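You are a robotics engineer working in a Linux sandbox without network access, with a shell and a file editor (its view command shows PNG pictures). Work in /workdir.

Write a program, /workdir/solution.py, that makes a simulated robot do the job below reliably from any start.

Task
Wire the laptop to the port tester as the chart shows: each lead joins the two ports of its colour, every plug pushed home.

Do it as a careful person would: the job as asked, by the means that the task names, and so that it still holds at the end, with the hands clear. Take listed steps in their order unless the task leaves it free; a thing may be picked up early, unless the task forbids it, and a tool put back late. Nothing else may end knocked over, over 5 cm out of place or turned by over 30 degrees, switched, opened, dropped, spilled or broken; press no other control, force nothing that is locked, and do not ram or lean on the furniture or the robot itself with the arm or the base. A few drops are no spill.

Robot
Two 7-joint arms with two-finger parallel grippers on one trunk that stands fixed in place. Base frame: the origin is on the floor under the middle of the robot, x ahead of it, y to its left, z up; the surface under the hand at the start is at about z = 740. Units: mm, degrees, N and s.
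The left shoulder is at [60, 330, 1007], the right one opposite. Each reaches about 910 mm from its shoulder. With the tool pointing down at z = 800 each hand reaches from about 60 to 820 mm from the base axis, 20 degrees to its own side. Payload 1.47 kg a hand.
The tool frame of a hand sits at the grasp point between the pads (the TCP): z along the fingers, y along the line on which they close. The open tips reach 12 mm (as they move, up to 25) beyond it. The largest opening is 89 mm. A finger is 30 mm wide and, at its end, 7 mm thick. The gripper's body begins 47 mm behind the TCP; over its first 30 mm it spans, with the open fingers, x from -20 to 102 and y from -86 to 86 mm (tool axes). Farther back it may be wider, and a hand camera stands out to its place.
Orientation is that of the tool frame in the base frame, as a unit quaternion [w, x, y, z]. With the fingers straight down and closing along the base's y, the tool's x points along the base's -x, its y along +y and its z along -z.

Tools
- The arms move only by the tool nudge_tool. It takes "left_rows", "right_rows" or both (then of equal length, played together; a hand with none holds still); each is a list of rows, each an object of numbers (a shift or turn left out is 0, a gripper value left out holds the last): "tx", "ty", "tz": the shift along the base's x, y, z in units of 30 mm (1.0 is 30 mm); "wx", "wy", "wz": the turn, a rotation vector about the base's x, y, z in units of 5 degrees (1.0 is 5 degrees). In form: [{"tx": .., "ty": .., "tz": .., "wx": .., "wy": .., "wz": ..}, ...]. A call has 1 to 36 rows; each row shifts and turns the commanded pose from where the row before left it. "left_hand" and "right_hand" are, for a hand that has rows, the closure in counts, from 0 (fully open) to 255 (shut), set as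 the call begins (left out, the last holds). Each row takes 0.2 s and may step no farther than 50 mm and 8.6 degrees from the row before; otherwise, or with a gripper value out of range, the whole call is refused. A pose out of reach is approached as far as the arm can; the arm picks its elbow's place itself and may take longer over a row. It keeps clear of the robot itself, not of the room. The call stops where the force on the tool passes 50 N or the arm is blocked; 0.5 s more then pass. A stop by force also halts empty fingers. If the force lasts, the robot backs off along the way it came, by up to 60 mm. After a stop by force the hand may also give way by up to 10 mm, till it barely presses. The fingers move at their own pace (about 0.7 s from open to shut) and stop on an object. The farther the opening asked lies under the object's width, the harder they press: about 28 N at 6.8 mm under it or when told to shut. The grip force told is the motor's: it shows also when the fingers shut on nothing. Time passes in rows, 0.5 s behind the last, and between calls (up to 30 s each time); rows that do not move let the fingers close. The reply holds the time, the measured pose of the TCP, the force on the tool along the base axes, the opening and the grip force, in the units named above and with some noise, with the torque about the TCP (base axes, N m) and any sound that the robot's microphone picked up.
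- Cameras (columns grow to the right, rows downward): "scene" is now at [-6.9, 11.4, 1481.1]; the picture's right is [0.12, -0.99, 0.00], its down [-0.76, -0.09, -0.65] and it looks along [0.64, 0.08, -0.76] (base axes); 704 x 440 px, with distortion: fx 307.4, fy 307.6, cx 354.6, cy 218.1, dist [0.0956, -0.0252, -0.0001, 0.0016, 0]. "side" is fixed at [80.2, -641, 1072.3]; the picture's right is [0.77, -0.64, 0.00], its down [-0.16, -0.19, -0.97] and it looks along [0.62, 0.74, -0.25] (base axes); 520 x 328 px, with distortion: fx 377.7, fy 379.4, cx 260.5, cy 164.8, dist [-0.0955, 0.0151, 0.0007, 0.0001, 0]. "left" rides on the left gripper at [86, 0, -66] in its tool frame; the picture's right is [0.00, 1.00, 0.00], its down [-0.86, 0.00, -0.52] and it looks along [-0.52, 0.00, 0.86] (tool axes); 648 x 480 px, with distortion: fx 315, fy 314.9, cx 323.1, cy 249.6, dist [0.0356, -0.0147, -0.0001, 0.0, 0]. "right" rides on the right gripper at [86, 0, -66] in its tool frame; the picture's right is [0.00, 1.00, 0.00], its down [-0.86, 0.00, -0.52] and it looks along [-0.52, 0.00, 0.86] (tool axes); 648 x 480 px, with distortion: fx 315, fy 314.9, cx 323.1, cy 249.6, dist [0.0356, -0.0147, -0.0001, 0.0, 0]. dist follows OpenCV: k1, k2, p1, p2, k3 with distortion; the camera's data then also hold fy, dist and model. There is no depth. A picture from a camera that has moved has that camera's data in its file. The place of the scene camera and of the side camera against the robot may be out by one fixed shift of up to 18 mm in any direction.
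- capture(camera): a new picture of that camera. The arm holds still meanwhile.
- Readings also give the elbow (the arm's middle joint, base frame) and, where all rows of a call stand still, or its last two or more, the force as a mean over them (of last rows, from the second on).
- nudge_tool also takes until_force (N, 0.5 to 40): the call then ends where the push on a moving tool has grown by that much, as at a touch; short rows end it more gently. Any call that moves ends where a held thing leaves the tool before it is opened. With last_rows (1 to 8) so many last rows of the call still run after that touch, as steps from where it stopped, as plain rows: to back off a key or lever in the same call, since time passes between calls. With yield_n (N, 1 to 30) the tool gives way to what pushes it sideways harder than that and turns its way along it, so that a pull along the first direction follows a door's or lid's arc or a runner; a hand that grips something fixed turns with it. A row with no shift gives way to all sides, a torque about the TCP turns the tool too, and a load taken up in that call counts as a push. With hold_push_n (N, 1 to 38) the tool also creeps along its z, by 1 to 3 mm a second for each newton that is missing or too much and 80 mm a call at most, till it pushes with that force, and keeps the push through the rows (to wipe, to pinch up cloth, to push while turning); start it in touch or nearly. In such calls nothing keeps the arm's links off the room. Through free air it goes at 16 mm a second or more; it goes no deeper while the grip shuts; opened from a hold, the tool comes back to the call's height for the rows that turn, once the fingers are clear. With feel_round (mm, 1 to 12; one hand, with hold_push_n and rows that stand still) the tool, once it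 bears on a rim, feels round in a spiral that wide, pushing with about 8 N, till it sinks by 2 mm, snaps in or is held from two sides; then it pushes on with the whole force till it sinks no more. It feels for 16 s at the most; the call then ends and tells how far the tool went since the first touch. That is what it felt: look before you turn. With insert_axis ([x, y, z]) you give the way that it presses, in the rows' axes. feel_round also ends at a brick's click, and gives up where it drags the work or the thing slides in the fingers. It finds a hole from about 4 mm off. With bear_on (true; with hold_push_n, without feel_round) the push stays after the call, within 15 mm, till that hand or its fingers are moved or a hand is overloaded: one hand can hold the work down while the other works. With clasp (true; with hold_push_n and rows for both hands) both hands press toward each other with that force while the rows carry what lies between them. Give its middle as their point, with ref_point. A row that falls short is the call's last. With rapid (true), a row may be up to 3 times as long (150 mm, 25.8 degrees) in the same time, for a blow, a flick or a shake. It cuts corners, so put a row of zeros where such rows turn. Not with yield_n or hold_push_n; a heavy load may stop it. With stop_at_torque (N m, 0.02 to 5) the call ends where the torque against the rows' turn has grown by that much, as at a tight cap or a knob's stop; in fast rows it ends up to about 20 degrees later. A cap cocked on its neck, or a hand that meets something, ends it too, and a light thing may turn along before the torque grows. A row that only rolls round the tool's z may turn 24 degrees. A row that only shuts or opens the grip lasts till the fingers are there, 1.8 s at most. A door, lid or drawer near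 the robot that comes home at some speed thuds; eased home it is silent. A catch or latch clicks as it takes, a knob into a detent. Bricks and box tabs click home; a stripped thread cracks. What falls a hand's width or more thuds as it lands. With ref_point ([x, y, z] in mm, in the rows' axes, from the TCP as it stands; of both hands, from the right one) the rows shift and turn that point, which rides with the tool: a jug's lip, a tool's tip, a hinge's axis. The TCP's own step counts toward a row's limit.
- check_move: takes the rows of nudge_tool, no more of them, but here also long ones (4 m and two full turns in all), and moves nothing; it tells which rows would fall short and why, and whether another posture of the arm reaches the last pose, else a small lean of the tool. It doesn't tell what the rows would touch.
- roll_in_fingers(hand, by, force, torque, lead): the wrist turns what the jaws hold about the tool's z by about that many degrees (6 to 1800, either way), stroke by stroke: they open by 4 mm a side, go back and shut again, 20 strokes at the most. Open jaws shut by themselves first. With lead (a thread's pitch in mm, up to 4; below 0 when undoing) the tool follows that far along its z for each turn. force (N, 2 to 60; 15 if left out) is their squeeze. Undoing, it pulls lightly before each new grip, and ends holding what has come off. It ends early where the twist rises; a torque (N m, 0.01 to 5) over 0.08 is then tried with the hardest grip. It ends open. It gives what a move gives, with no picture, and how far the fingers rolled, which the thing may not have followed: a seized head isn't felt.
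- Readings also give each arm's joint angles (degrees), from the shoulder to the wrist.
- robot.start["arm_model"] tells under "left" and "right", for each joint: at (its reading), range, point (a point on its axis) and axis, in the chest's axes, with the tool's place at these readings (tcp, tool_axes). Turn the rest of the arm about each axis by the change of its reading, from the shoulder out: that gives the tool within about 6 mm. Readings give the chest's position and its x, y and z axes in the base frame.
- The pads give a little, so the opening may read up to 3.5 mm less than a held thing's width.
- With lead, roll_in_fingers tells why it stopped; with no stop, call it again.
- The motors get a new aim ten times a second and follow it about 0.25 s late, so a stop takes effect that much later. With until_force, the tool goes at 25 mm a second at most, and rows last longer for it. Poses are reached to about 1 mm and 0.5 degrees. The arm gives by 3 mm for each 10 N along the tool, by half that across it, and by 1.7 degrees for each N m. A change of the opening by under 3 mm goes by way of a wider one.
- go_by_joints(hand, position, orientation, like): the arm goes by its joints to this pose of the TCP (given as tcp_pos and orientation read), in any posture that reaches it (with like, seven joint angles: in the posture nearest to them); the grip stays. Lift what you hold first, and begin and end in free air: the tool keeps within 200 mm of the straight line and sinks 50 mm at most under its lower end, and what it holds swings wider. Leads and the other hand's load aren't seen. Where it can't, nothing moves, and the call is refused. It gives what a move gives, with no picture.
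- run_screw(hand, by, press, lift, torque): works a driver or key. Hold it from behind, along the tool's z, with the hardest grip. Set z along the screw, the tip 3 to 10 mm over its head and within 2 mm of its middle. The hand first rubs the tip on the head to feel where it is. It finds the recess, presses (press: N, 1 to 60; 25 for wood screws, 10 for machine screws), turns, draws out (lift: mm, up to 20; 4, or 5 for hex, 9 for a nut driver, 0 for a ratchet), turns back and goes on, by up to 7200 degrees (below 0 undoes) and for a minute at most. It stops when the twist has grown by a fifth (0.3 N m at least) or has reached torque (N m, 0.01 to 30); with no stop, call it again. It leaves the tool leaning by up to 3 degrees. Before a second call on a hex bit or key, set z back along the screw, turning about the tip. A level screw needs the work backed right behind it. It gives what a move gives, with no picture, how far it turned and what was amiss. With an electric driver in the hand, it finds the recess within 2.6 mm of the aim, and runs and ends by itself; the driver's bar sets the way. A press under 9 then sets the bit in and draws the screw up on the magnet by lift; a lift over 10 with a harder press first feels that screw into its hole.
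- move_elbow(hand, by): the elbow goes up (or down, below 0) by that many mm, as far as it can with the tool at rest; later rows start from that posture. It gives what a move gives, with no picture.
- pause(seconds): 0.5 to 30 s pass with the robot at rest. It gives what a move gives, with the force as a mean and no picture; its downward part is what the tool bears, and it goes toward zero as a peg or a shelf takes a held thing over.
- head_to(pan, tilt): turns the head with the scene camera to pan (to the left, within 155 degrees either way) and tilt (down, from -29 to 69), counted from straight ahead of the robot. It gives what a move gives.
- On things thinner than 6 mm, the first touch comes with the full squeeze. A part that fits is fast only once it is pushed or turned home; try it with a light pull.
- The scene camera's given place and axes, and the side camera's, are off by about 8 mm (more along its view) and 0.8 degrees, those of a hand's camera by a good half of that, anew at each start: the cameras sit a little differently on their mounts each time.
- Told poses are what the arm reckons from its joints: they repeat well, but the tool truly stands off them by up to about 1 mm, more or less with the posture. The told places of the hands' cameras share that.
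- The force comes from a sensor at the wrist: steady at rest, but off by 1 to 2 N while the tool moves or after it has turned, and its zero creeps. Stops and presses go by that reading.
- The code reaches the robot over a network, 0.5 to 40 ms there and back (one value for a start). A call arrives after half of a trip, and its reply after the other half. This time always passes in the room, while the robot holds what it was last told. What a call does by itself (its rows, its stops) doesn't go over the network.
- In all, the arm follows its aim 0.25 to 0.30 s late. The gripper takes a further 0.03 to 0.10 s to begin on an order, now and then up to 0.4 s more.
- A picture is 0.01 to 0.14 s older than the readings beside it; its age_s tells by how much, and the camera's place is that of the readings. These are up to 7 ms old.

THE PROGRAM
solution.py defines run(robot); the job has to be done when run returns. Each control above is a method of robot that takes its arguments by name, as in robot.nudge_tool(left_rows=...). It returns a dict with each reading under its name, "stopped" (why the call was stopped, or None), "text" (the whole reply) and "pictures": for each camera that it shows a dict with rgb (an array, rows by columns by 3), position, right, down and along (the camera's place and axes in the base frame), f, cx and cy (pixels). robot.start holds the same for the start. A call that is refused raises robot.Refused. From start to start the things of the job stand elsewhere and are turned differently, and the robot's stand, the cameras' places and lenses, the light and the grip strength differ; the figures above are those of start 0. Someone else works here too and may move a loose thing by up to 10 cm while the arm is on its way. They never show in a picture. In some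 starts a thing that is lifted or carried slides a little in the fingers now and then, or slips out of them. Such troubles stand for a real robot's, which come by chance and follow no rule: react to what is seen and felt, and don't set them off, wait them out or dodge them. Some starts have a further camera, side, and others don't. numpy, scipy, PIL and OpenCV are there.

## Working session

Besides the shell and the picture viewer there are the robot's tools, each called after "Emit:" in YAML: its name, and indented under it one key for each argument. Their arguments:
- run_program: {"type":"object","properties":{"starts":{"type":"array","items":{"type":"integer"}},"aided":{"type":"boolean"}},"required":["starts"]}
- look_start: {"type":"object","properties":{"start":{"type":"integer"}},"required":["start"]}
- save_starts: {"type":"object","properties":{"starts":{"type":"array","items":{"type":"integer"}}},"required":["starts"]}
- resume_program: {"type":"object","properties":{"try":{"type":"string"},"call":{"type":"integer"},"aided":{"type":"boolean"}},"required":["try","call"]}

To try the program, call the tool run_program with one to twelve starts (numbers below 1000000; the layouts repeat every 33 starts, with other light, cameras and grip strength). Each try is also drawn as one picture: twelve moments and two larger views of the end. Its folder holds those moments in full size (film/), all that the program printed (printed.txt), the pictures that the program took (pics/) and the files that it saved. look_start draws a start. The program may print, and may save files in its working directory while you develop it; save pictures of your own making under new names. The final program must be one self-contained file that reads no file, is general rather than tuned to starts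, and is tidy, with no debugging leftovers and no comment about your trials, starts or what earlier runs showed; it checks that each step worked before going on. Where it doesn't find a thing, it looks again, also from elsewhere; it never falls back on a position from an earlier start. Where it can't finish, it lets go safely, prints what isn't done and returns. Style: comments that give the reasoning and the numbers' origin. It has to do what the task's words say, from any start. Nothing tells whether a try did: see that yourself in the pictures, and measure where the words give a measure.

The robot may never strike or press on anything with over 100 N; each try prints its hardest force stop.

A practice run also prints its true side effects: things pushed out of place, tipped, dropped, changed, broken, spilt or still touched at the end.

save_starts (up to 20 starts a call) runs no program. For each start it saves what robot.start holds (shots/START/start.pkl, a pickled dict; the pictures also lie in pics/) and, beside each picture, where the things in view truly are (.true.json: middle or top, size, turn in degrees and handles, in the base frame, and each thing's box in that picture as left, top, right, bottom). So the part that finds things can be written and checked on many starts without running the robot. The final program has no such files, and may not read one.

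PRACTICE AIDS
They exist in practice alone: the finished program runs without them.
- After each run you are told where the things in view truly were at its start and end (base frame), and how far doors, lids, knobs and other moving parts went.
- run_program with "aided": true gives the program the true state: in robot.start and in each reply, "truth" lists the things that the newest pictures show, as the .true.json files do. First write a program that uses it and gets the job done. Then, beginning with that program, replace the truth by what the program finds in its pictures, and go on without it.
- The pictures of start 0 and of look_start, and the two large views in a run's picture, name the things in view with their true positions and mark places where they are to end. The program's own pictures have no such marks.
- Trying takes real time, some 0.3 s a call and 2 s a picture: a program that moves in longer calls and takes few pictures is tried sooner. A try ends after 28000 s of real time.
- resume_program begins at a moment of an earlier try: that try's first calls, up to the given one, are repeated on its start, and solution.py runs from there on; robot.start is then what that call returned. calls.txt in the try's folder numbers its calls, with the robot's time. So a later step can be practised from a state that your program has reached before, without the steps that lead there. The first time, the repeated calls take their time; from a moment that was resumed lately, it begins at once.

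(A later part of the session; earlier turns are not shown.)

```bash
cd /workdir && cat src/g_job.py
```

```text
# ----------------------------------------------------------------------------------------------
# The job
# ----------------------------------------------------------------------------------------------

HANG = 312.0
HANG_BACK = 50.0
LAY_SPAN = 270.0
OVER_LOOPS = 135.0


class Setback(Exception):
    """A step didn't work out; the table has to be looked at again."""


def port_y(row, colour):
    return ROW_MIDDLE[row][1] + PITCH * (3 - ROWS[row].index(colour))


def neighbours(colour, finished):
    """To which sides of a tester port finished leads run by, half a pitch off and 40 mm higher."""
    offsets = [port_y("laptop", other) - port_y("tester", colour) for other in finished]
    return [np.sign(offset) for offset in offsets if abs(offset) < PITCH]


def spans(lead, colour):
    """Whether the tester port of that colour lies between the two ports of a lead."""
    y = port_y("tester", colour)
    return (port_y("tester", lead) - y) * (port_y("laptop", lead) - y) < 0


class Job:
    def __init__(self, robot):
        self.body = Body(robot)
        self.arms = self.body.arms
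        self.home = set()
        self.misses = []
        self.crossings = set()
        self.twisted = {}
        self.rig = self.table = None

    def other(self, arm):
        return self.arms[arm is self.arms[0]]

    def park(self, arm):
        place = np.array([400.0, arm.side * 560.0, 1020.0])
        if np.linalg.norm(arm.aim - place) > 10:
            arm.go((place, arm.side * 160.0), step=48)

    def find_rig(self):
        for arm in self.arms:
            arm.unwind(np.array([470.0, arm.side * 230.0, 1000.0]), arm.side * 15.0)
        for heading in (15.0, 50.0, 90.0):
            found = []
            for arm in self.arms:
                arm.go((arm.aim, arm.side * heading))
                view = arm.look()
                view = View(view.picture, arm.place, arm.opening, arm.mount, colour_cast(view, 0.0))
                found.append(search_rig(view, np.arange(500, 760, 4.0), np.arange(-450, 450, 4.0), np.arange(-12, 12.1, 3)))
            rig, count = max(found, key=lambda pair: pair[1])
            note("rig", rig.origin, [c for _, c in found])
            if count > 6:
                return rig
        raise Setback("the tester is not to be seen")

    def get_ready(self):
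        rig = self.find_rig()
        for arm in self.arms:
            self.park(self.other(arm))
            for _ in range(3):
                y = arm.side * np.clip(arm.side * rig.origin[1] + 20, -80, 150) - rig.origin[1]
                poses = ((-35, 70, 5), (10, 125, 5), (-50, 170, 15), (-30, 150, 70), (-20, 150, 125), (-20, 150, 180))
                views = []
                for x, z, heading in poses if abs(arm.heading) < 90 else poses[::-1]:
                    arm.go((rig.at((x, y, z)), arm.side * heading), opening=22, rest=2)
                    views.append(arm.look())
                arm.cast = np.median([colour_cast(view, rig.origin[1]) for view in views], 0)
                views = [View(view.picture, view.tcp, arm.opening, np.zeros(6), arm.cast) for view in views]
                arm.go((rig.at((-110, y, z)), arm.heading), (rig.at((-110, y, FINGER_REACH + 16)), arm.side * max(abs(arm.heading), 30)))
                arm.shift(-22 * UP, step=1, until_force=3)
                if abs(arm.place[2] - FINGER_REACH - TABLE_Z) < 2.5:
                    rig.origin[2] = arm.place[2] - FINGER_REACH
                arm.shift(150 * UP)
                arm.mount, arm.rig, agreed = calibrate(views, rig)
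                note("share", agreed, arm.cast)
                if agreed > 0.6:
                    break
                rig = self.find_rig()
                self.park(self.other(arm))
            else:
                raise Setback("the tester's ports can't be measured")
        self.rig = Rig(*np.mean([(*arm.rig.origin, arm.rig.heading) for arm in self.arms], 0))
        self.twisted = {colour: not self.serves(self.looper(colour), "laptop", colour) for colour in KINDS}

    def next_row(self, colour):
        return next((row for row in ROWS if (row, colour) not in self.home), None)

    def survey(self, wide):
        x, y, _ = self.rig.origin
        self.table = Table(self.rig, self.home, (x - STRIP - 20, x + (330 if wide else 120)), (y - 520, y + 600))
        for x, y, heading in ((50, 256, 90), (-30, 230, 180))[not wide:]:
            routes = {}
            for arm in self.arms:
                place = arm.within(self.rig.at((x, arm.side * y, 260)))
                if abs(arm.read("joint angles")[2]) > 45:
                    arm.unwind(arm.within(np.r_[arm.aim[:2], place[2]], 30), arm.bearable(arm.heading, arm.aim, 140))
                routes[arm] = arm.route([(place, arm.side * heading)])
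            self.body.play(routes, opening=0, rest=1)
            for arm in self.arms:
                view = arm.look()
                self.table.add(view)
                for colour in filter(self.next_row, KINDS):
                    self.table.spot_plugs(view, colour)
        note("survey", *["%s(%.0f,%.0f,h%.0f q%.2f c%.2f)" % (p.colour, *p.middle[:2], p.heading, p.quality, p.crowding) for p in self.table.plugs])
        if wide:
            self.crossings = self.table.crossings()

    def serves(self, arm, row, colour):
        return arm.slack(hold_on(seated(self.rig, row, colour), 0).place + FINGER_REACH * UP) > 0

    def looper(self, colour):
        """The arm that turns the laptop plug round by the side on which its port lies."""
        return self.arms[port_y("laptop", colour) < port_y("tester", colour)]

    def fits(self, arm, hold):
        opening = (hold.plug.kind.width if hold.plug else 6) + 8
        heading = arm.wound(hold.heading, hold.place)
        return (arm.slack(hold.place + FINGER_REACH * UP) > 8 and abs(arm.bearable(heading, hold.place, 160) - heading) < 1
                and hand_fits(self.rig, self.home, hold.place, hold.heading, opening))

    def order_costs(self):
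        """For each lead that isn't in the tester yet: the trouble of the best order that begins with it."""
        loose = [colour for colour in ROWS["tester"] if self.next_row(colour) == "tester"]
        costs = {}
        for order in permutations(loose):
            finished, cost = [colour for colour in KINDS if colour not in loose], 0.0
            for index, colour in enumerate(order):
                cost += 2 * len(neighbours(colour, finished)) ** 2
                cost += 12 * sum(self.twisted[lead] and spans(lead, colour) for lead in finished)
                cost += 8 * sum((upper, colour) in self.crossings for upper in order[index + 1:])
                finished.append(colour)
            if order:
                costs[order[0]] = min(cost, costs.get(order[0], cost))
        return {colour: cost - min(costs.values()) for colour, cost in costs.items()}

    def dearer(self, holds):
        """Holds in the order of their cost, those that have failed before made dearer."""
        def misses(hold):
            return sum(3 + 27 * (bool(miss.plug) == bool(hold.plug) and np.linalg.norm((miss.place - hold.place)[:2]) < 25)
                       for miss in self.misses if miss.colour == hold.colour)

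        return sorted((hold._replace(cost=hold.cost + misses(hold)) for hold in holds), key=lambda hold: hold.cost)

    def choose(self):
        options, order = [], self.order_costs()
        for colour in filter(self.next_row, KINDS):
            row, loose = self.next_row(colour), anchor_of(self.rig, self.home, colour) is None
            holds = self.dearer(self.table.plug_holds(colour) + self.table.cable_holds(colour))
            for arm in self.arms:
                hold = next((hold for hold in holds if self.fits(arm, hold)), None)
                if hold:
                    cost = hold.cost + 5 * (not self.serves(arm, row, colour)) - 0.001 * arm.slack(hold.place)
                    if loose:
                        cost += 80 + order[colour] + 0.15 * self.lay_spot(arm, colour)[-1]
                    else:
                        cost += 2 * (arm is not self.looper(colour))
                    options.append((cost, arm, hold))
        note("options", *["%s/%s/%s %.1f" % (h.colour, a.name[0], "p" if h.plug else "c", c) for c, a, h in options], order)
        return min(options, key=lambda option: option[0], default=(None, None, None))[1:]

    def look_twice(self, arm, hold):
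        """Two views of a hold, 90 mm apart. The hand stays 55 mm ahead, so that its shadow misses it."""
        height = max(self.rig.origin[2] + OVER_LOOPS, hold.place[2] + 105)
        over = np.r_[(hold.place + 55 * toward(hold.heading))[:2], height]
        aside = 45 * toward(hold.heading + 90)
        aside *= np.copysign(1.0, aside @ (over - arm.shoulder))
        outer = arm.within(over + aside)
        views = []
        for place in sorted((outer, arm.within(outer - 2 * aside)), key=lambda p: np.linalg.norm(p - arm.aim)):
            arm.go((place, arm.bearable(arm.wound(hold.heading, hold.place), place)), opening=25, rest=1)
            views.append(arm.look())
        return views

    def close_look(self, arm, hold):
        for _ in range(3):
            views = self.look_twice(arm, hold)
            near, again = (Table(arm.rig, self.home, *[(c - 130, c + 130) for c in hold.place[:2]]) for _ in views)
            if hold.plug:
                near.locate_plugs(views, hold.colour)
                holds = near.plug_holds(hold.colour)
            else:
                near.add(views[0])
                again.add(views[1])
                # The two maps agree only where the cable lies on the table.
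                lying = share(again.lead(hold.colour), 3)
                holds = [h._replace(heading=hold.heading + (h.heading - hold.heading + 90) % 180 - 90)
                         for h in self.dearer(near.cable_holds(hold.colour)) if again.read(lying, h.place) > 0.4]
            holds.sort(key=lambda h: h.cost + 0.2 * np.linalg.norm(h.place - hold.place))
            former, hold = hold, next((h for h in holds if self.fits(arm, h)), None)
            if hold is None:
                raise Setback("it is no longer where it was seen")
            note("close", hold.place - arm.rig.origin[2] * UP, hold.heading, hold.cost, *((hold.plug.pose, hold.plug.quality, hold.plug.crowding) if hold.plug else ()))
            if np.linalg.norm(hold.place - former.place) < 25 and abs(wrap(hold.heading - former.heading)) < 25:
                break
        return hold

    def grasp(self, arm, hold):
        plug, table = hold.plug, arm.rig.origin[2]
        width, height = (plug.kind.width, plug.kind.height) if plug else (4.0, 6.0)
        heading = arm.wound(hold.heading, hold.place)
        lean = np.clip(plug.rise, -35, 20) if plug and abs(plug.rise) > 7 else 0.0
        goal = hold.place - FINGER_REACH * tool_axes(heading, lean)[:, 2]
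        on_table = hold.place[2] < table + 1.5 and not lean
        over = arm.within(np.r_[goal[:2], max(table + OVER_LOOPS - 10, goal[2] + 40)], 2)
        if not arm.go((over, heading, lean), (goal + (height + 3) * UP, heading, lean), opening=max(width, 6) + 8, step=30):
            raise Setback("the hand doesn't get there")
        free = arm.shift(-(height + 3 + 4 * on_table) * UP, step=1.5, until_force=3)
        early = arm.place[2] - goal[2]
        if not free:
            arm.shift((arm.place[2] + (0.7 if early < 1.5 else 1.5) - arm.aim[2]) * UP)
        if early > height - 4:
            note("grasp", hold.colour, "touched", early, "w", arm.opening)
            raise Setback("a finger has landed on something")
        arm.shift(np.zeros(3), opening=0, rest=2)
        if plug and arm.opening > width + 1.5 and early < 1.5:
            arm.grip(width + 8)
            arm.shift(4 * UP)
            arm.shift(np.zeros(3), opening=0, rest=2)
        note("grasp", hold.colour, "touched", early, "w", arm.opening, arm.read("grip_force"), arm.place[2] - FINGER_REACH - table)
        if not 0.6 * min(width, height) < arm.opening < width + 2 or arm.read("grip_force") < 8:
            raise Setback("the fingers don't hold what they should")
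        arm.width, arm.held = arm.opening, None
        if plug and abs(arm.opening - width) < 1.1:
            middle = (plug.middle - arm.place) @ arm.axes @ FLIP * (1, 0, 1)
            arm.held = Plug(plug.colour, (*middle, 0, plug.rise - lean, 0))

    def check_grip(self, arm):
        """Look between the fingers; if the plug has slid or tilted there, reckon with its new seat."""
        seen, shift = plug_in_hand(arm.look(), arm.held)
        note("inhand", shift, seen.rise - arm.held.rise, seen.quality, arm.held.pose)
        return seen if seen.quality > 0.5 and (abs(shift) > 1.3 or abs(seen.rise - arm.held.rise) > 7) else arm.held

    def carry(self, arm, *stops, **options):
        done = arm.go(*stops, **options)
        if not arm.holding:
            raise Setback("lost on the way")
        if not done:
            raise Setback("stopped on the way")

    def let_go(self, arm, wider=10.0):
        arm.grip(arm.opening + wider)
        arm.width = arm.held = None
        height = max(arm.aim[2], self.rig.origin[2] + OVER_LOOPS + 15)
        arm.go((arm.within(np.r_[arm.aim[:2], height], 3), arm.heading, arm.lean))

    def set_down(self, arm, hold, root):
        colour, table = hold.colour, self.table
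        anchor = anchor_of(self.rig, self.home, colour)
        if anchor is None:
            reach, tail = np.linalg.norm((arm.aim - root)[:2]), 30.0 if hold.plug else 80.0
        else:
            reach = 255.0 if hold.plug else np.linalg.norm(hold.place - anchor)
            tail = 30.0 if hold.plug else np.clip(290 - reach, 60, 150)
        places = table.places[::8, ::8].reshape(-1, 1, 3)
        bends = np.arange(-75.0, 76.0, 15.0)
        headings = arm.wound(heading_of(places - root) + bends, places)
        ends = places + (tail - 20) * toward(headings)
        room = table.room(colour)
        spare = reach - 8 - 0.25 * abs(bends) - np.linalg.norm(places - root, axis=2)
        cost = (3 * np.maximum(30 - table.read(room, places), 0) + 3 * np.maximum(45 - table.read(room, ends), 0)
                + np.maximum(70 - np.minimum(table.read(table.inward, places), table.read(table.inward, ends)), 0) ** 1.3
                + 0.1 * abs(np.linalg.norm((places - arm.aim)[..., :2], axis=2) - 60) + 0.1 * abs(bends)
                + 0.05 * abs(headings - arm.heading) + 2 * np.maximum(self.rig.local(ends)[..., 0] + 50, 0))
        cost += 0.3 * np.maximum(spare, 0) + (0 if anchor is None else 1000 * (spare < 0))
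        cost += 1000 * (arm.slack(places + FINGER_REACH * UP) < 15) + 1000 * (arm.bearable(headings, places) != headings)
        takers = [a for a in self.arms if self.serves(a, self.next_row(colour), colour)]
        cost += 3 * np.maximum(40 - np.max([a.slack(ends + FINGER_REACH * UP) for a in takers], 0), 0)
        for index in np.argsort(cost, axis=None)[:300]:
            i, j = np.unravel_index(index, cost.shape)
            if hand_fits(self.rig, self.home, places[i, 0], headings[i, j], arm.width + 10):
                break
        on_side = hold.plug and arm.width < hold.plug.kind.width - 1.1
        goal, heading = places[i, 0] + (FINGER_REACH + (35 if on_side else 2)) * UP, headings[i, j]
        lean = np.clip(-arm.held.rise, -25, 25) if arm.held else 0.0
        note("set down", goal, heading, cost[i, j], "reach", reach, "tail", tail)
        stops = []
        for part, turned in ((0.1, 0.0), (0.5, 0.35), (0.9, 0.75)):
            place = np.r_[(arm.aim + part * (goal - arm.aim))[:2], table.z + OVER_LOOPS]
            if anchor is not None:
                taut = np.linalg.norm(place - 22 * UP - anchor) / (reach - 12)
                place = anchor + 22 * UP + (place - 22 * UP - anchor) / max(taut, 1.0)
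            stops.append((arm.within(place), arm.heading + turned * (heading - arm.heading)))
        self.carry(arm, *stops, (goal + 12 * UP, heading, lean), step=20)
        arm.shift(-12 * UP, step=2, until_force=3)
        self.let_go(arm, 25.0 if on_side else 10.0)

    def lay_spot(self, arm, colour):
        table = self.table
        anchor = np.r_[anchor_of(self.rig, {("tester", colour)}, colour)[:2], table.z]
        runs = np.arange(-89.0, 90.0, 2.0)
        tips = anchor - LAY_SPAN * toward(runs)
        headings = arm.bearable(runs, tips + 80 * toward(runs), 145)
        # Plugging in drags the free plug 20 mm along, and the cable's spring moves it outward, a round one most.
        rests = tips + 20 * toward(runs) - (35 if KINDS[colour].round else 8) * self.rig.axes[:, 0]
        room = table.room(colour)
        free = np.min([table.read(room, rests + back * toward(runs + 12 * np.sign(runs))) + 0.3 * max(back - 45, 0)
                       for back in range(0, 121, 15)], 0)
        cost = 2 * np.maximum(42 - free, 0) + 0.05 * abs(headings - runs)
        cost += 0.02 * np.maximum(110 - table.read(table.inward, rests), 0) ** 1.8
        cost += 3 * np.maximum(-arm.slack(tips + HANG_BACK * toward(headings) + HANG * UP), 0)
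        reaches = [a.slack(rests + 25 * toward(runs) + 25 * UP) > 25 for a in self.arms if self.serves(a, "laptop", colour)]
        cost += 30 * ~np.any(reaches, 0) + 10 * ~np.all(reaches, 0)
        best = cost.argmin()
        return tips[best], headings[best], runs[best], cost[best]

    def lay_out(self, arm, colour):
        tip, last, run, cost = self.lay_spot(arm, colour)
        note("lay", cost, tip, last, run)
        first = arm.heading
        y = self.rig.local(arm.aim - 60 * toward(first))[1]
        top = arm.within(self.rig.at((-115, np.sign(y) * max(abs(y), 215) if abs(y) > 120 else y, HANG + 90)), 15)
        self.carry(arm, (arm.aim + 60 * UP, first), (top, arm.bearable(first, top)), step=25, ramp=4)

        def hand(along, height):
            return arm.within(tip + along * toward(run) + HANG_BACK * toward(last) + height * UP, 3)

        self.carry(arm, (hand(-20, HANG + 70), last), ramp=5.4)
        self.carry(arm, (hand(-20, HANG + 10), last), (hand(90, HANG - 27), last), (hand(170, HANG - 97), 0.7 * last),
                   (self.way_in(arm, colour, 122), self.rig.heading), step=22)
        return tip

    def way_in(self, arm, colour, height):
        """Where the hand comes down before a tester port: to the side of a lead that runs by."""
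        aside = -12 * sum(neighbours(colour, [c for row, c in self.home if row == "laptop"]))
        return arm.rig.at((-55, port_y("tester", colour) + aside, height))

    def plugged(self, arm, row, colour):
        """The TCP's place and the hand's lean with the held plug home."""
        lean = np.clip(-arm.held.rise, -5, 20)
        tip = seated(arm.rig, row, colour).tip
        return tip - tool_axes(arm.rig.heading, lean) @ FLIP @ arm.held.tip, lean

    def bring(self, arm, row, colour):
        rig, stops = arm.rig, []
        goal, lean = self.plugged(arm, row, colour)
        before = goal - 32 * rig.axes[:, 0]
        anchor = anchor_of(rig, self.home, colour)
        if anchor is not None:
            out = (arm.aim - anchor)[:2]
            lifted = np.r_[anchor[:2] + out * min(1.0, 195 / np.linalg.norm(out)), rig.origin[2] + OVER_LOOPS]
            via = rig.at((-70, rig.local((anchor + goal) / 2)[1], OVER_LOOPS + 10))
            above = np.r_[before[:2], rig.origin[2] + OVER_LOOPS - 5]
            stops = [(arm.aim + 20 * UP, arm.heading), (arm.within(lifted), arm.heading), (via, 0.4 * arm.heading), (above, rig.heading)]
        if row == "tester":
            stops += [(self.way_in(arm, colour, height), rig.heading, lean) for height in (122, goal[2] - rig.origin[2] + 4)]
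        self.carry(arm, *stops, (before, rig.heading, lean), rest=1, step=40 if row == "laptop" else 20)

    def insert(self, arm, row, colour):
        kind, ahead, grasped = KINDS[colour], arm.rig.axes[:, 0], arm.held
        for trial in range(2):
            arm.held = grasped if trial and arm.held is not grasped else self.check_grip(arm)
            goal, lean = self.plugged(arm, row, colour)
            if abs(arm.held.rise + lean) > 12 or arm.held.along(kind.length / 2)[0] < FINGER_HALF:
                break
            self.carry(arm, (goal - (kind.tip + 4) * ahead, arm.rig.heading, lean))
            arm.shift((kind.tip + 10) * ahead, step=1.5, until_force=6)
            told = self.body.told
            short = (goal - arm.place) @ ahead
            note("contact", row, colour, "short", short, "tip", kind.tip, "off", arm.place - goal)
            if short < kind.tip - 2.5:
                arm.shift((short + 14) * ahead, step=1.5, until_force=16)
                told += self.body.told
                if "snap" not in told:
                    note("JAM", (goal - arm.place) @ ahead)
                    arm.shift(goal - (kind.tip + 1) * ahead - arm.aim, step=3)
            if "snap" not in told:
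                arm.shift(np.zeros(3), rest=2, hold_push_n=20, feel_round=4, insert_axis=list(map(float, ahead)))
                told += self.body.told
            note("pushed", row, colour, "short", (goal - arm.place) @ ahead, "snap" in told, "off", arm.place - goal)
            arm.shift(arm.place - arm.aim - 0.5 * ahead)
            if "snap" in told:
                self.home.add((row, colour))
                self.let_go(arm, 7.0)
                return
            self.carry(arm, (goal - 32 * ahead, arm.rig.heading, lean), step=10)
        raise Setback("it doesn't go in")

    def attempt(self, arm, hold):
        colour, row = hold.colour, self.next_row(hold.colour)
        note("JOB", arm.name, colour, row, "plug" if hold.plug else "CABLE")
        self.park(self.other(arm))
        root = self.table.root(colour)
        hold = self.close_look(arm, hold)
        self.grasp(arm, hold)
        try:
            if arm.held and self.serves(arm, row, colour):
                arm.held = self.check_grip(arm)
                if anchor_of(self.rig, self.home, colour) is None:
                    root = self.lay_out(arm, colour)
                self.bring(arm, row, colour)
                self.insert(arm, row, colour)
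                if row == "laptop":
                    self.twisted[colour] = arm is not self.looper(colour)
                return True
        except Setback as setback:
            if not arm.holding:
                raise
            note("HELD", setback)
        self.set_down(arm, hold, root)
        return False

    def inspect(self):
        views = []
        for y in (95, 10, -75):
            place = self.rig.at((35, y, 180))
            arm = max(self.arms, key=lambda a: min(a.slack(place), 30) - 0.01 * np.linalg.norm(a.aim - place))
            self.park(self.other(arm))
            arm.go((arm.within(place), arm.bearable(arm.side * 5.0, place, 165)), opening=80, rest=1)
            views.append(arm.look())
        note("inspect")

    def work(self):
        wide = True
        for _ in range(26):
            if len(self.home) == 14:
                break
            self.survey(wide)
            arm, hold = self.choose()
            if hold is None:
                if wide:
                    break
                wide = True
                continue
            wide = False
            self.misses.append(hold)
            try:
                if self.attempt(arm, hold):
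                    self.misses = [miss for miss in self.misses if miss.colour != hold.colour]
            except Setback as setback:
                note("SETBACK", setback)
                wide = True
                arm.look()
                self.let_go(arm)
        self.inspect()
        self.survey(False)


def run(robot):
    job = Job(robot)
    job.get_ready()
    job.work()
    print(len(job.home), "home")
```

```bash
cd /workdir && cat src/f_table.py
```

```text
# ----------------------------------------------------------------------------------------------
# What lies on the table
# ----------------------------------------------------------------------------------------------

# Where the fingers can take a lead: on a plug's body or, with plug None, on its cable.
Hold = namedtuple("Hold", "colour place heading plug cost")


def seated(rig, row, colour):
    """A plug as it sits when it is home: its shoulder against the port's face."""
    middle = rig.port(row, colour) - rig.axes[:, 0] * KINDS[colour].length / 2
    return Plug(colour, (*middle, rig.heading, 0, 0))


def anchor_of(rig, home, colour):
    """Where the cable leaves the plug that is home; None for a lead that is still loose."""
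    for row in ROWS:
        if (row, colour) in home:
            return seated(rig, row, colour).along(-KINDS[colour].length / 2 - RELIEF)
    return None


def hold_on(plug, table, cost=0.0):
    """The fingertips come level with the plug's underside."""
    place = plug.along(-GRIP_BACK) + tool_axes(plug.heading, plug.rise)[:, 2] * plug.kind.height / 2
    return Hold(plug.colour, np.r_[place[:2], max(place[2], table)], plug.heading, plug, cost)


def plug_boxes(rig, home):
    """The plugs in their ports, in the rig's frame."""
    ports = [rig.local(rig.port(row, colour)) for row, colour in home]
    return [((x - 33, x), (y - 13, y + 13), (z - 9, z + 9)) for x, y, z in ports]


def solid_boxes(rig, home):
    return [TESTER_BOX, LAPTOP_BOX] + plug_boxes(rig, home)


def hand_fits(rig, home, place, heading, opening):
    """Whether the hand stays 3 mm clear of the rig with its fingertips down at place."""
    # Along the heading, half the width and the height over the tips of: tips, fingers, linkage, body, camera.
    parts = (((-15, 15), opening / 2 + 7, 0), ((-15, 15), opening / 2 + 15, 18), ((-20, 20), opening / 2 + 36, 42),
             ((-38, 38), 70, 72), ((-102, -38), 16, 72))
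    points = np.array([(x, y, z - 3) for (back, front), half, z in parts
                       for x in np.linspace(back - 3, front + 3, 7) for y in np.linspace(-half - 3, half + 3, 9)])
    x, y, z = rig.local(place + points @ turn("z", heading).T).T
    return not any(((xs[0] < x) & (x < xs[1]) & (ys[0] < y) & (y < ys[1]) & (z < zs[1])).any()
                   for xs, ys, zs in solid_boxes(rig, home))


def share(mask, size):
    """For each cell, how much of the square of that size round it is set."""
    return cv2.blur(np.float32(mask), (size, size))


class Table(Plan):
    """A map of a part of the table, filled in view by view."""

    def __init__(self, rig, home, x_range, y_range):
        super().__init__(np.round(x_range), np.round(y_range))
        self.rig, self.home, self.z = rig, home, rig.origin[2]
        self.places = np.stack([self.x, self.y, np.full(self.x.shape, self.z)], -1)
        self.inward = rig.local(self.places)[..., 0] + STRIP
        self.grey = np.zeros(self.x.shape, bool)
        self.colours = {colour: np.zeros(self.x.shape, bool) for colour in KINDS}
        self.range = np.full(self.x.shape, np.inf)
        self.plugs = []

    def add(self, view):
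        """Each cell is taken from the nearest camera that shows it."""
        pixels = self.pixels(view, self.z + 3)
        distance = np.linalg.norm(self.places - view.place, axis=2)
        nearer = (flatten(self.unmasked(view), pixels) > 0) & (distance < self.range) & (self.inward > 0)
        self.range[nearer] = distance[nearer]
        _, sat, value = (flatten(channel, pixels) for channel in view.hsv)
        plain = nearer & (sat < 0.17)
        if plain.any():
            self.grey[nearer] = (plain & (value > 0.45 * np.median(value[plain])))[nearer]
        for colour in KINDS:
            self.colours[colour][nearer] = flatten(view.likeness(colour), pixels)[nearer] > 0.45

    def unmasked(self, view, colour="white"):
        """The pixels that show no fixed thing of that colour. Much of the rig is white, so all of it counts."""
        boxes = solid_boxes(self.rig, self.home)
        if colour != "white":
            boxes = plug_boxes(self.rig, [port for port in self.home if port[1] == colour])
            for patch in PATCHES:
                half = (4, 19, 19) if patch.upright else (12, 19, 2)
                boxes += [np.add(patch.middle, np.outer((-1, 1), half)).T] * (patch.colour == colour)
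        usable = view.free.copy()
        for box in boxes:
            view.fill(usable, self.rig.at(corners(box)), 0)
        return usable

    def _lumps(self, view, colour, usable):
        """Lumps of a colour, without those on the floor or on the chart behind the laptop."""
        lumps = [(lump, *self.rig.local(lump)) for lump in spot_lumps(view, colour, self, self.z, usable)]
        return [lump for lump, x, y, _ in lumps if x > 2 - STRIP and (x < 220 or abs(y) > 230)]

    def spot_plugs(self, view, colour):
        """Note what may be plugs in one view, taking them to lie flat on the table."""
        usable = self.unmasked(view, colour)
        for lump in self._lumps(view, colour, usable):
            rough = match_plug(view, colour, lump, usable)
            if rough.quality > 0.5:
                plug = fit_plug([view], rough, (5, 5, 0, 10, 0, 0))
                plug.quality = (plug.quality + min(rough.quality, 1.0)) / 2
                # Among the finished leads a plug may hang well above the table, and then fits badly.
                self._keep(view, plug, 0.45 if self.home and abs(self.rig.local(lump)[1]) < 260 else 0.7)

    def locate_plugs(self, views, colour):
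        """Note the plugs that two views agree on, however they lie."""
        usable = self.unmasked(views[0], colour)
        for lump in self._lumps(views[0], colour, usable):
            self._keep(views[0], locate_plug(views, colour, lump, usable), 0.65)

    def _keep(self, view, plug, least):
        same = [p for p in self.plugs if p.colour == plug.colour and np.linalg.norm(p.middle - plug.middle) < 35]
        if plug.quality > max([least] + [p.quality for p in same]):
            plug.crowding = self._crowding(view, plug)
            self.plugs = [p for p in self.plugs if p not in same] + [plug]

    def _crowding(self, view, plug):
        """The share of the fingers' landing places, left and right of a plug, that leads take up."""
        kind, usable = plug.kind, self.unmasked(view)
        view.fill(usable, plug.at(corners([(-size / 2 - 2, size / 2 + 2) for size in kind[2:5]])), 0)
        spots = [(x - GRIP_BACK, side * (kind.width / 2 + y), 3 - kind.height / 2)
                 for x in range(-17, 18) for y in range(2, 13) for side in (-1, 1)]
        uv = view.project(plug.middle + spots @ turn("z", plug.heading).T)
        taken = np.any([sample(view.likeness(colour), uv) > 0.5 for colour in KINDS], 0)
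        return float(np.mean(taken & view.shows(uv, usable)))

    def lead(self, colour):
        """The cells of a lead: its colour on the grey table, without wide things such as cloth or tray."""
        cells = self.colours[colour] & (self.inward > 9)  # the table's edge glints white
        cells &= (share(share(cells, 41) > 0.62, 71) < 1e-4) & (share(self.grey, 41) > 0.3)
        # Specks such as metal tips are left out.
        _, labels, stats, _ = cv2.connectedComponentsWithStats(cv2.dilate(np.uint8(cells), disc(11)))
        return np.uint8(cells & (np.hypot(stats[:, 2], stats[:, 3]) > 55)[labels])

    def room(self, colour):
        """For each cell, how far the nearest thing is that is neither bare table nor that lead."""
        others = np.any([self.lead(other) for other in KINDS if other != colour], 0)
        bare = cv2.morphologyEx(np.uint8(self.grey), cv2.MORPH_CLOSE, disc(5))
        free = (bare | cv2.dilate(self.lead(colour), disc(27))) & ~others
        return cv2.distanceTransform(free | (self.inward < 6), cv2.DIST_L2, 5)

    def crossings(self):
        """The pairs (upper, lower) of leads that cross: the upper one fills a short gap in the lower."""
        leads = {colour: self.lead(colour) for colour in KINDS}
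        cover = {}
        for lower, cells in leads.items():
            bridged = np.zeros_like(cells)
            for heading in range(0, 180, 10):
                end = np.round(17 * toward(heading)[:2]).astype(int)
                line = cv2.line(np.zeros((35, 35), np.uint8), (17 - end).tolist(), (17 + end).tolist(), 1)
                bridged |= cv2.morphologyEx(cells, cv2.MORPH_CLOSE, line)
            cover.update({(upper, lower): int(np.sum(bridged & ~cells & leads[upper])) for upper in KINDS})
        note("cover", {k: v for k, v in cover.items() if v})
        return {(upper, lower) for upper, lower in cover if cover[upper, lower] > cover[lower, upper] + 5}

    def plug_holds(self, colour):
        holds = []
        for plug in self.plugs:
            if plug.colour == colour:
                # Metal noses are as grey as the table, so the crowding misses them.
                noses = sum(np.linalg.norm(other.tip - plug.along(-GRIP_BACK)) < 26 for other in self.plugs if other is not plug)
                cost = 300 * max(plug.crowding - 0.02, 0) + 30 * noses + 60 * max(0.85 - plug.quality, 0)
                holds.append(hold_on(plug, self.z, cost))
        return holds

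    def cable_holds(self, colour):
        """Straight, free stretches of the cable, heading for its nearer free end; cheapest near that end."""
        cells = self.lead(colour)
        points = self.places[cells > 0]
        room, holds = self.room(colour), []
        root = self.root(colour)
        span = CABLE / 2 if anchor_of(self.rig, self.home, colour) is None else CABLE
        for point in points[::12]:
            near = points[np.linalg.norm(points - point, axis=1) < 16]
            if len(near) > 40:
                spreads, directions = np.linalg.eigh(np.cov(near.T))
                place, along = near.mean(0), directions[:, 2]
                # A 4 mm cable through that circle has a variance of 85 along it and under 2 across.
                if spreads[2] > 50 and spreads[1] < 5 and self.read(room, place) > 12:
                    cost = 0.1 * abs(span - 30 - np.linalg.norm(place - root)) + max(22 - self.read(room, place), 0)
                    holds.append(Hold(colour, place, heading_of(along * np.sign(along @ (place - root))), None, 25 + cost))
        return sorted(holds, key=lambda hold: hold.cost)

    def root(self, colour):
        """The place from which a lead's free end comes: its anchor, or the middle of a loose lead."""
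        anchor = anchor_of(self.rig, self.home, colour)
        points = self.places[self.lead(colour) > 0]
        return points.mean(0) if anchor is None and len(points) else anchor
```

```bash
cd /workdir && cat src/c_rig.py src/d_plug.py
```

```text
# ----------------------------------------------------------------------------------------------
# The rig: the tester with the laptop clamped on top. Its coloured patches also calibrate the cameras.
# ----------------------------------------------------------------------------------------------

Patch = namedtuple("Patch", "colour middle upright width height")
PATCHES = (
    [Patch(c, np.add(ROW_MIDDLE["tester"], (0, PITCH * (3 - i), 0)), True, 31.9, 32.0)
     for i, c in enumerate(ROWS["tester"])]
    + [Patch(c, np.add(ROW_MIDDLE["laptop"], (0, PITCH * (3 - i), 0)), True, 29.8, 23.5)
       for i, c in enumerate(ROWS["laptop"])]
    # The labels on the tester's top are printed a little closer together than the ports.
    + [Patch(c, np.array([13.55, 0.15 + 41.23 * (3 - i), 50.4]), False, 31.1, 17.6)
       for i, c in enumerate(ROWS["tester"])]
)


class Rig:
    def __init__(self, x, y, z, heading):
        self.origin = np.array([x, y, z], float)
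        self.heading = float(heading)
        self.axes = turn("z", heading)

    def at(self, points):
        return self.origin + np.asarray(points, float) @ self.axes.T

    def local(self, points):
        return (np.asarray(points, float) - self.origin) @ self.axes

    def port(self, row, colour):
        return self.at(np.add(ROW_MIDDLE[row], (0, PITCH * (3 - ROWS[row].index(colour)), 0)))


def search_rig(view, xs, ys, headings):
    """The rig pose among those given that puts most patches on their colour, and their number."""
    x, y, heading = (a.ravel() for a in np.meshgrid(xs, ys, headings))
    cos, sin = np.cos(np.radians(heading)), np.sin(np.radians(heading))
    score = np.zeros(len(x))
    for patch in PATCHES:
        if patch.colour != "white":
            px, py, pz = patch.middle
            uv = view.project(np.stack([x + cos * px - sin * py, y + sin * px + cos * py,
                                        np.full(len(x), TABLE_Z + pz)], -1))
            strong = cv2.GaussianBlur((view.likeness(patch.colour) > 0.6).astype(np.float32), (0, 0), 2.5)
            score += sample(strong, uv) * view.shows(uv)
    best = score.argmax()
    return Rig(x[best], y[best], TABLE_Z, heading[best]), score[best]


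def patch_axes(rig, patch):
    """Across the patch, along its height and out of it."""
    x, y, z = rig.axes.T
    return (y, z, -x) if patch.upright else (y, x, z)


def common_shift(view, rig, reach=24):
    """The shift in pixels that lays the expected patches best on their colours."""
    shifts = np.stack(np.meshgrid(*[np.arange(-reach, reach + 1.0)] * 2), -1).reshape(-1, 1, 2)
    score = -0.001 * np.linalg.norm(shifts[:, 0], axis=1)
    for patch in PATCHES:
        if patch.colour != "white":
            across, along, _ = patch_axes(rig, patch)
            spots = [a * patch.width * across + b * patch.height * along
                     for a in (-0.45, -0.3, 0.3, 0.45) for b in (-0.45, -0.3, 0.3, 0.45)]
            uv = view.project(rig.at(patch.middle) + spots) + shifts
            score += (sample(view.likeness(patch.colour), uv) * view.shows(uv)).mean(1)
    return shifts[score.argmax(), 0]


def measure_patches(view, rig, shift=(0.0, 0.0)):
    """(place on the rig, pixel) for each patch whose four edges show where they should."""
    found = []
    step, margin = 0.25, 4.0
    for patch in PATCHES:
        across, along, out = patch_axes(rig, patch)
        middle = rig.at(patch.middle)
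        if (view.place - middle) @ out < 0.35 * np.linalg.norm(view.place - middle):
            continue
        a = np.arange(-patch.width / 2 - margin, patch.width / 2 + margin, step)
        b = np.arange(-patch.height / 2 - margin, patch.height / 2 + margin, step)
        uv = view.project(middle + a[None, :, None] * across + b[:, None, None] * along) + shift
        if not view.shows(uv[::4, ::4]).all():
            continue
        flat = cv2.remap(view.rgb, uv.astype(np.float32), None, cv2.INTER_CUBIC)
        offsets = []
        for profile, places, size in ((flat[abs(b) < 0.35 * patch.height].mean(0), a, patch.width),
                                      (flat[:, abs(a) < 0.35 * patch.width].mean(1), b, patch.height)):
            slope = np.linalg.norm(gaussian_filter1d(profile, 1.5, axis=0, order=1), axis=1)
            low, high = (places[0] + step * peak(slope, np.argmax(slope * (abs(places - end) < margin - 0.5)))
                         for end in (-size / 2, size / 2))
            if abs(high - low - size) < 1.1:
                offsets.append((low + high) / 2)
        if len(offsets) == 2:
            found.append((patch.middle, view.project(middle + offsets[0] * across + offsets[1] * along) + shift))
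    return found


def calibrate(views, rig):
    """Fit the camera's seat on the hand and the rig's pose to views taken from several sides.

    Gives the mount, the rig and the share of the measured patches that agree with them.
    """
    state = np.r_[np.zeros(6), rig.origin, rig.heading]
    table = rig.origin[2]
    spread = np.array([5.0, 5.0, 5.0, 0.6, 0.6, 0.6])  # how far a hand camera is said to sit off

    def misfit(state):
        errors = [0.3 * state[:6] / spread, [10 * (state[8] - table)]]
        for view, found in zip(views, seen):
            view.remount(state[:6])
            if found:
                places, pixels = map(np.array, zip(*found))
                errors.append((view.project(Rig(*state[6:]).at(places)) - pixels).ravel())
        return np.concatenate(errors)

    for rough in (True, True, False, False):
        rig = Rig(*state[6:])
        seen = [measure_patches(view, rig, common_shift(view, rig) if rough else (0.0, 0.0)) for view in views]
        state = least_squares(misfit, state, loss="soft_l1" if rough else "cauchy", f_scale=0.5).x
        errors = misfit(state)[7:].reshape(-1, 2)
    good = np.linalg.norm(errors, axis=1) < 1.0
    note("calib", [len(f) for f in seen], np.median(abs(errors)), state)
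    return state[:6], Rig(*state[6:]), good.sum() / max(len(good), 25)


# ----------------------------------------------------------------------------------------------
# Finding and measuring plugs
# ----------------------------------------------------------------------------------------------

class Plug:
    """A plug's pose: the middle of its body, the heading of its tip, the tip's rise, its roll."""

    def __init__(self, colour, pose, quality=0.0):
        self.colour, self.kind = colour, KINDS[colour]
        self.pose = np.array(pose, float)
        self.middle = self.pose[:3]
        self.heading, self.rise, self.roll = self.pose[3:]
        self.axes = Rotation.from_euler("ZYX", (self.heading, -self.rise, self.roll), degrees=True).as_matrix()
        self.quality = quality

    def at(self, points):
        return self.middle + np.asarray(points, float) @ self.axes.T

    def along(self, distances):
        return self.middle + np.multiply.outer(distances, self.axes[:, 0])

    @property
    def tip(self):
        return self.along(self.kind.length / 2 + self.kind.tip)

    def outline(self):
        """The corners, in its own frame, of what shows in its colour.

        Of a white plug only the top is brighter than the table. A round one is an eight-sided prism.
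        """
        kind = self.kind
        if kind.round:
            section = [toward(22.5 + 45 * i)[:2] * kind.width / 2 / np.cos(np.pi / 8) for i in range(8)]
        else:
            levels = (1,) if kind.hue is None else (-1, 1)
            section = [(y * kind.width / 2, z * kind.height / 2) for y in (-1, 1) for z in levels]
        return np.array([(x * kind.length / 2, y, z) for x in (-1, 1) for y, z in section])


class Plan:
    """A map of a level plane, one cell a millimetre: rows go along x and columns along y."""

    def __init__(self, x_range, y_range):
        self.corner = np.array([x_range[0], y_range[0]], float)
        self.x, self.y = np.meshgrid(np.arange(*x_range), np.arange(*y_range), indexing="ij")

    def pixels(self, view, z):
        return view.project(np.stack([self.x, self.y, np.full(self.x.shape, z)], -1)).astype(np.float32)

    def read(self, layer, points):
        cells = np.asarray(points, float)[..., :2] - self.corner
        return map_coordinates(layer, cells.reshape(-1, 2).T, order=1).reshape(cells.shape[:-1])[()]


def flatten(image, pixels):
    return cv2.remap(image, pixels, None, cv2.INTER_LINEAR)


def disc(diameter):
    return cv2.getStructuringElement(cv2.MORPH_ELLIPSE, (int(diameter) | 1,) * 2)


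def shown_above(kind):
    """How far over a plug's middle its colour shows: of a white one, that is the top."""
    return kind.height / 2 if kind.hue is None else 0.0


@lru_cache(maxsize=None)
def plug_template(kind, heading, reach=36):
    """Weights for a plan: colour on the body and on the cone behind it, none beside or before it."""
    x, y = np.mgrid[-reach:reach + 1, -reach:reach + 1]
    cos, sin, _ = toward(heading)
    ahead, aside = x * cos + y * sin, np.abs(y * cos - x * sin)
    half_length, half_width = kind.length / 2, kind.width / 2
    body = (abs(ahead) < half_length) & (aside < half_width)
    cone = (-ahead > half_length + 3) & (-ahead < half_length + 16) & (aside < 2)
    ring = (abs(ahead) < half_length + 12) & (aside < half_width + 7)
    ring &= ((abs(ahead) > half_length + 3) | (aside > half_width + 2)) & ((ahead > 0) | (aside > 5))
    nose = ring & (ahead > 0) & (aside < 3)
    return (body / body.sum() + 0.2 * (cone / cone.sum() - nose / nose.sum()) - ring / ring.sum()).astype(np.float32)


def spot_lumps(view, colour, plan, floor, usable):
    """Where the colour is thicker than a cable, taking it to lie at the height floor."""
    kind = KINDS[colour]
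    z = floor + kind.height / 2
    like = np.minimum(flatten(view.likeness(colour) * usable, plan.pixels(view, z + shown_above(kind))), 1.0)
    # Blurring by a third of the body's width keeps a plug and thins a cable out. What has over
    # four times a plug's area is a cloth, a tray or some such thing.
    bulk = cv2.GaussianBlur(like, (0, 0), 0.33 * kind.width)
    _, labels = cv2.connectedComponents(np.uint8(cv2.GaussianBlur(like, (0, 0), 7) > 0.3))
    large = (np.bincount(labels.ravel()) > 4 * kind.length * (kind.width + 4))[labels] & (labels > 0)
    bulk[share(large, 15) > 1e-3] = 0
    lumps = []
    while bulk.max() > 0.42 and len(lumps) < 8:
        row, column = np.unravel_index(bulk.argmax(), bulk.shape)
        lumps.append(np.r_[plan.corner + (row, column), z])
        cv2.circle(bulk, (int(column), int(row)), 24, 0, -1)
    return lumps


def match_plug(view, colour, place, usable):
    """The level plug near place that the view bears out best."""
    kind, reach = KINDS[colour], 54
    plan = Plan(*[(round(c) - reach, round(c) + reach + 1) for c in place[:2]])
    like = np.minimum(flatten(view.likeness(colour) * usable, plan.pixels(view, place[2] + shown_above(kind))), 1.0)
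    scores = {heading: cv2.matchTemplate(like, plug_template(kind, heading), cv2.TM_CCORR) for heading in range(0, 360, 6)}
    heading = max(scores, key=lambda h: scores[h].max())
    best = scores[heading]
    cell = np.array(np.unravel_index(best.argmax(), best.shape)) + reach - len(best) // 2
    return Plug(colour, (*(plan.corner + cell), place[2], heading, 0, 0), best.max())


def trace_outline(view, plug, reach):
    """Follow the plug's expected outline and look within reach pixels for where its colour ends.

    Gives the outline's points in the plug's frame, their outward normals in the picture, the edge
    found for each and how much the likeness drops there.
    """
    model = plug.outline()
    uv = view.project(plug.at(model))
    hull = cv2.convexHull(uv.astype(np.float32), returnPoints=False).ravel()
    points, normals = [np.zeros((0, 3))], [np.zeros((0, 2))]
    for i, j in zip(hull, np.roll(hull, -1)):
        side = uv[j] - uv[i]
        count = int(np.linalg.norm(side) / 2.0)
        if count:
            normal = np.array([side[1], -side[0]]) / np.linalg.norm(side)
            # The ends are left out, since the corners are rounded.
            share = 0.1 + 0.8 * (np.arange(count) + 0.5) / count
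            points.append(model[i] + share[:, None] * (model[j] - model[i]))
            normals.append(np.tile(normal * np.sign(normal @ (uv[i] - uv.mean(0))), (count, 1)))
    points, normals = np.concatenate(points), np.concatenate(normals)
    uv = view.project(plug.at(points))
    # Where the cone and the cable cross the outline there is no edge.
    tail = view.project(plug.along(-plug.kind.length / 2 - np.arange(0.0, 2 * RELIEF)))
    scale = view.focal[0] / max((plug.middle - view.place) @ view.axes[2], 1.0)
    clear = (np.linalg.norm(uv[:, None] - tail, axis=2).min(1) > 3.8 * scale) & view.shows(uv)
    points, normals, uv = points[clear], normals[clear], uv[clear]

    offsets = np.arange(-reach - 2.0, reach + 2.01, 0.5)
    profiles = sample(view.likeness(plug.colour), uv[:, None] + offsets[:, None] * normals[:, None])
    slopes = -gaussian_filter1d(profiles, 1.0, axis=1, order=1)
    best = np.argmax(slopes * np.exp(-0.5 * (offsets / reach) ** 2) * (abs(offsets) <= reach), axis=1)
    places = offsets[0] + 0.5 * np.array([peak(slope, i) for slope, i in zip(slopes, best)])
    rows = np.arange(len(best))
    drop = profiles[rows, np.maximum(best - 4, 0)] - profiles[rows, np.minimum(best + 4, len(offsets) - 1)]
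    return points, normals, uv + places[:, None] * normals, drop


def fit_plug(views, plug, freedom, reaches=(7.0, 4.0, 2.5)):
    """Lay the plug's outline on the edges in the views. freedom: how far each number may be off.

    The result's quality is the share of the outline that lies within a pixel of a clear edge.
    """
    prior, freedom = plug.pose, np.maximum(freedom, 1e-3)
    state = np.zeros(7)  # the pose's change in units of freedom, and how much blur swells the outline

    def misfit(state):
        moved = Plug(plug.colour, prior + state[:6] * freedom)
        return [((view.project(moved.at(points)) - edges) * normals).sum(1) + 0.3 * state[6]
                for view, (points, normals, edges, _) in zip(views, traces)]

    def cost(state):
        errors = np.concatenate(misfit(state))
        # Stray edges count less and less; neighbouring points share their errors, hence the 0.7.
        return np.r_[0.7 * weights * np.sign(errors) * np.sqrt(np.log1p((errors / 0.6) ** 2)), state]

    for reach in reaches:
        traces = [trace_outline(view, plug, reach) for view in views]
        weights = np.clip((np.concatenate([trace[3] for trace in traces]) - 0.15) / 0.25, 0, 1)
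        state = least_squares(cost, state, xtol=1e-3, ftol=1e-3, max_nfev=15).x
        plug = Plug(plug.colour, prior + state[:6] * freedom)
    plug.quality = float(np.sum(weights * (abs(np.concatenate(misfit(state))) < 1.0)) / max(len(weights), 10))
    return plug


def locate_plug(views, colour, lump, usable):
    """The whole pose of a lump in the first view, from two views: its cable may hold a plug up or tilt it."""
    kind = KINDS[colour]
    ray = lump + shown_above(kind) * UP - views[0].place
    middles = lump + np.outer(np.arange(0.0, 106.0, 2.0) / ray[2], ray)
    window = np.mgrid[-20:21, -20:21, 0:1].reshape(3, -1).T + shown_above(kind) * UP
    a, b = (np.minimum(sample(view.likeness(colour), view.project(middles[:, None] + window)), 1) for view in views)
    overlap = np.minimum(a, b).sum(1) / (np.maximum(a, b).sum(1) + 1)
    rough = match_plug(views[0], colour, middles[overlap.argmax()], usable)
    best = Plug(colour, rough.pose)
    for rise, roll in ((0, 0), (-20, 0), (20, 0), (-40, 0), (0, 35), (0, -35), (0, 90)):
        if rough.quality > 0.4 and best.quality < 0.88 and not (roll and kind.round):
            plug = fit_plug(views, Plug(colour, (*rough.pose[:4], rise, roll)), (5, 5, 5, 12, 15, 0 if kind.round else 15))
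            if plug.quality > best.quality + 0.03:
                best = plug
    return best


def rims(kind):
    """Points on three cross edges of the body: front top, rear bottom and rear top (beside the cone).

    They are set in by 0.3 mm, since the edges are rounded.
    """
    length, width, height = kind.length / 2 - 0.3, kind.width / 2, kind.height / 2 - 0.3

    def rim(x, inner, up):
        return [(x, side * y, up * (np.sqrt(width ** 2 - y ** 2) - 0.3 if kind.round else height))
                for y in np.linspace(inner, width - 1, 5) for side in (-1, 1)]

    return np.array([rim(length, 0.5, 1), rim(-length, 3.6, -1), rim(-length, 3.6, 1)])


def plug_in_hand(view, held):
    """How a plug sits in the fingers (hand frame), and by how many mm its front differs from held.

    The fingers hide its sides, but its front edge gives its place across the line of sight, and
    its length in the picture gives its rise. It is dark there, hence the logarithm.
    """
    kind, frame = held.kind, view.tool_axes @ FLIP
    ray = held.middle - (view.place - view.tcp) @ frame
    across = np.array([-ray[2], 0.0, ray[0]]) / np.hypot(ray[0], ray[2])
    shifts, rises = np.arange(-8.0, 8.1, 0.2), np.arange(-39.0, 30.1, 1.5)
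    pivot = np.array([kind.length / 2, 0.0, kind.height / 2])
    fronts = held.at(pivot) + np.outer(shifts, across)
    points = np.array([(rims(kind) - pivot) @ turn("y", -rise).T for rise in rises]) + fronts[:, None, None, None]
    uv = view.project(view.tcp + points @ frame.T)
    slope = np.gradient(cv2.GaussianBlur(np.log(view.rgb + 12), (0, 0), 0.8), axis=0)
    steps = np.stack([sample(slope[..., channel], uv).mean(-1) for channel in range(3)], -1)
    light = steps.mean(-1)
    if kind.hue is None:
        # White gets lighter up to its front edge, so that is the first place where it gets darker.
        darker = np.maximum(-light[..., 0], 0)
        earlier = np.maximum.accumulate(np.pad(darker, ((7, 0), (0, 0))), axis=0)[:-7]
        edges, weights, stiffness = (darker - earlier, abs(light[..., 1]), abs(light[..., 2])), (1.5, 0.6, 0.6), 0.008
    else:
        tint = np.log(cv2.cvtColor(np.float32([[[kind.hue, kind.sat, 1]]]), cv2.COLOR_HSV2RGB)[0, 0])
        more = steps @ ((tint - tint.mean()) / np.linalg.norm(tint - tint.mean()))
        edges, weights, stiffness = (-more[..., 0], more[..., 1], abs(light[..., 2])), (1.0, 1.0, 0.4), 0.002
    score = np.tensordot(weights, np.sqrt(np.maximum(edges, 0)), 1)
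    best = np.argmax(score - 0.0015 * shifts[:, None] ** 2 - stiffness * abs(rises - held.rise))
    i, j = np.unravel_index(best, score.shape)
    return Plug(held.colour, (*(fronts[i] - turn("y", -rises[j]) @ pivot), 0, rises[j], 0), score[i, j]), shifts[i]
```

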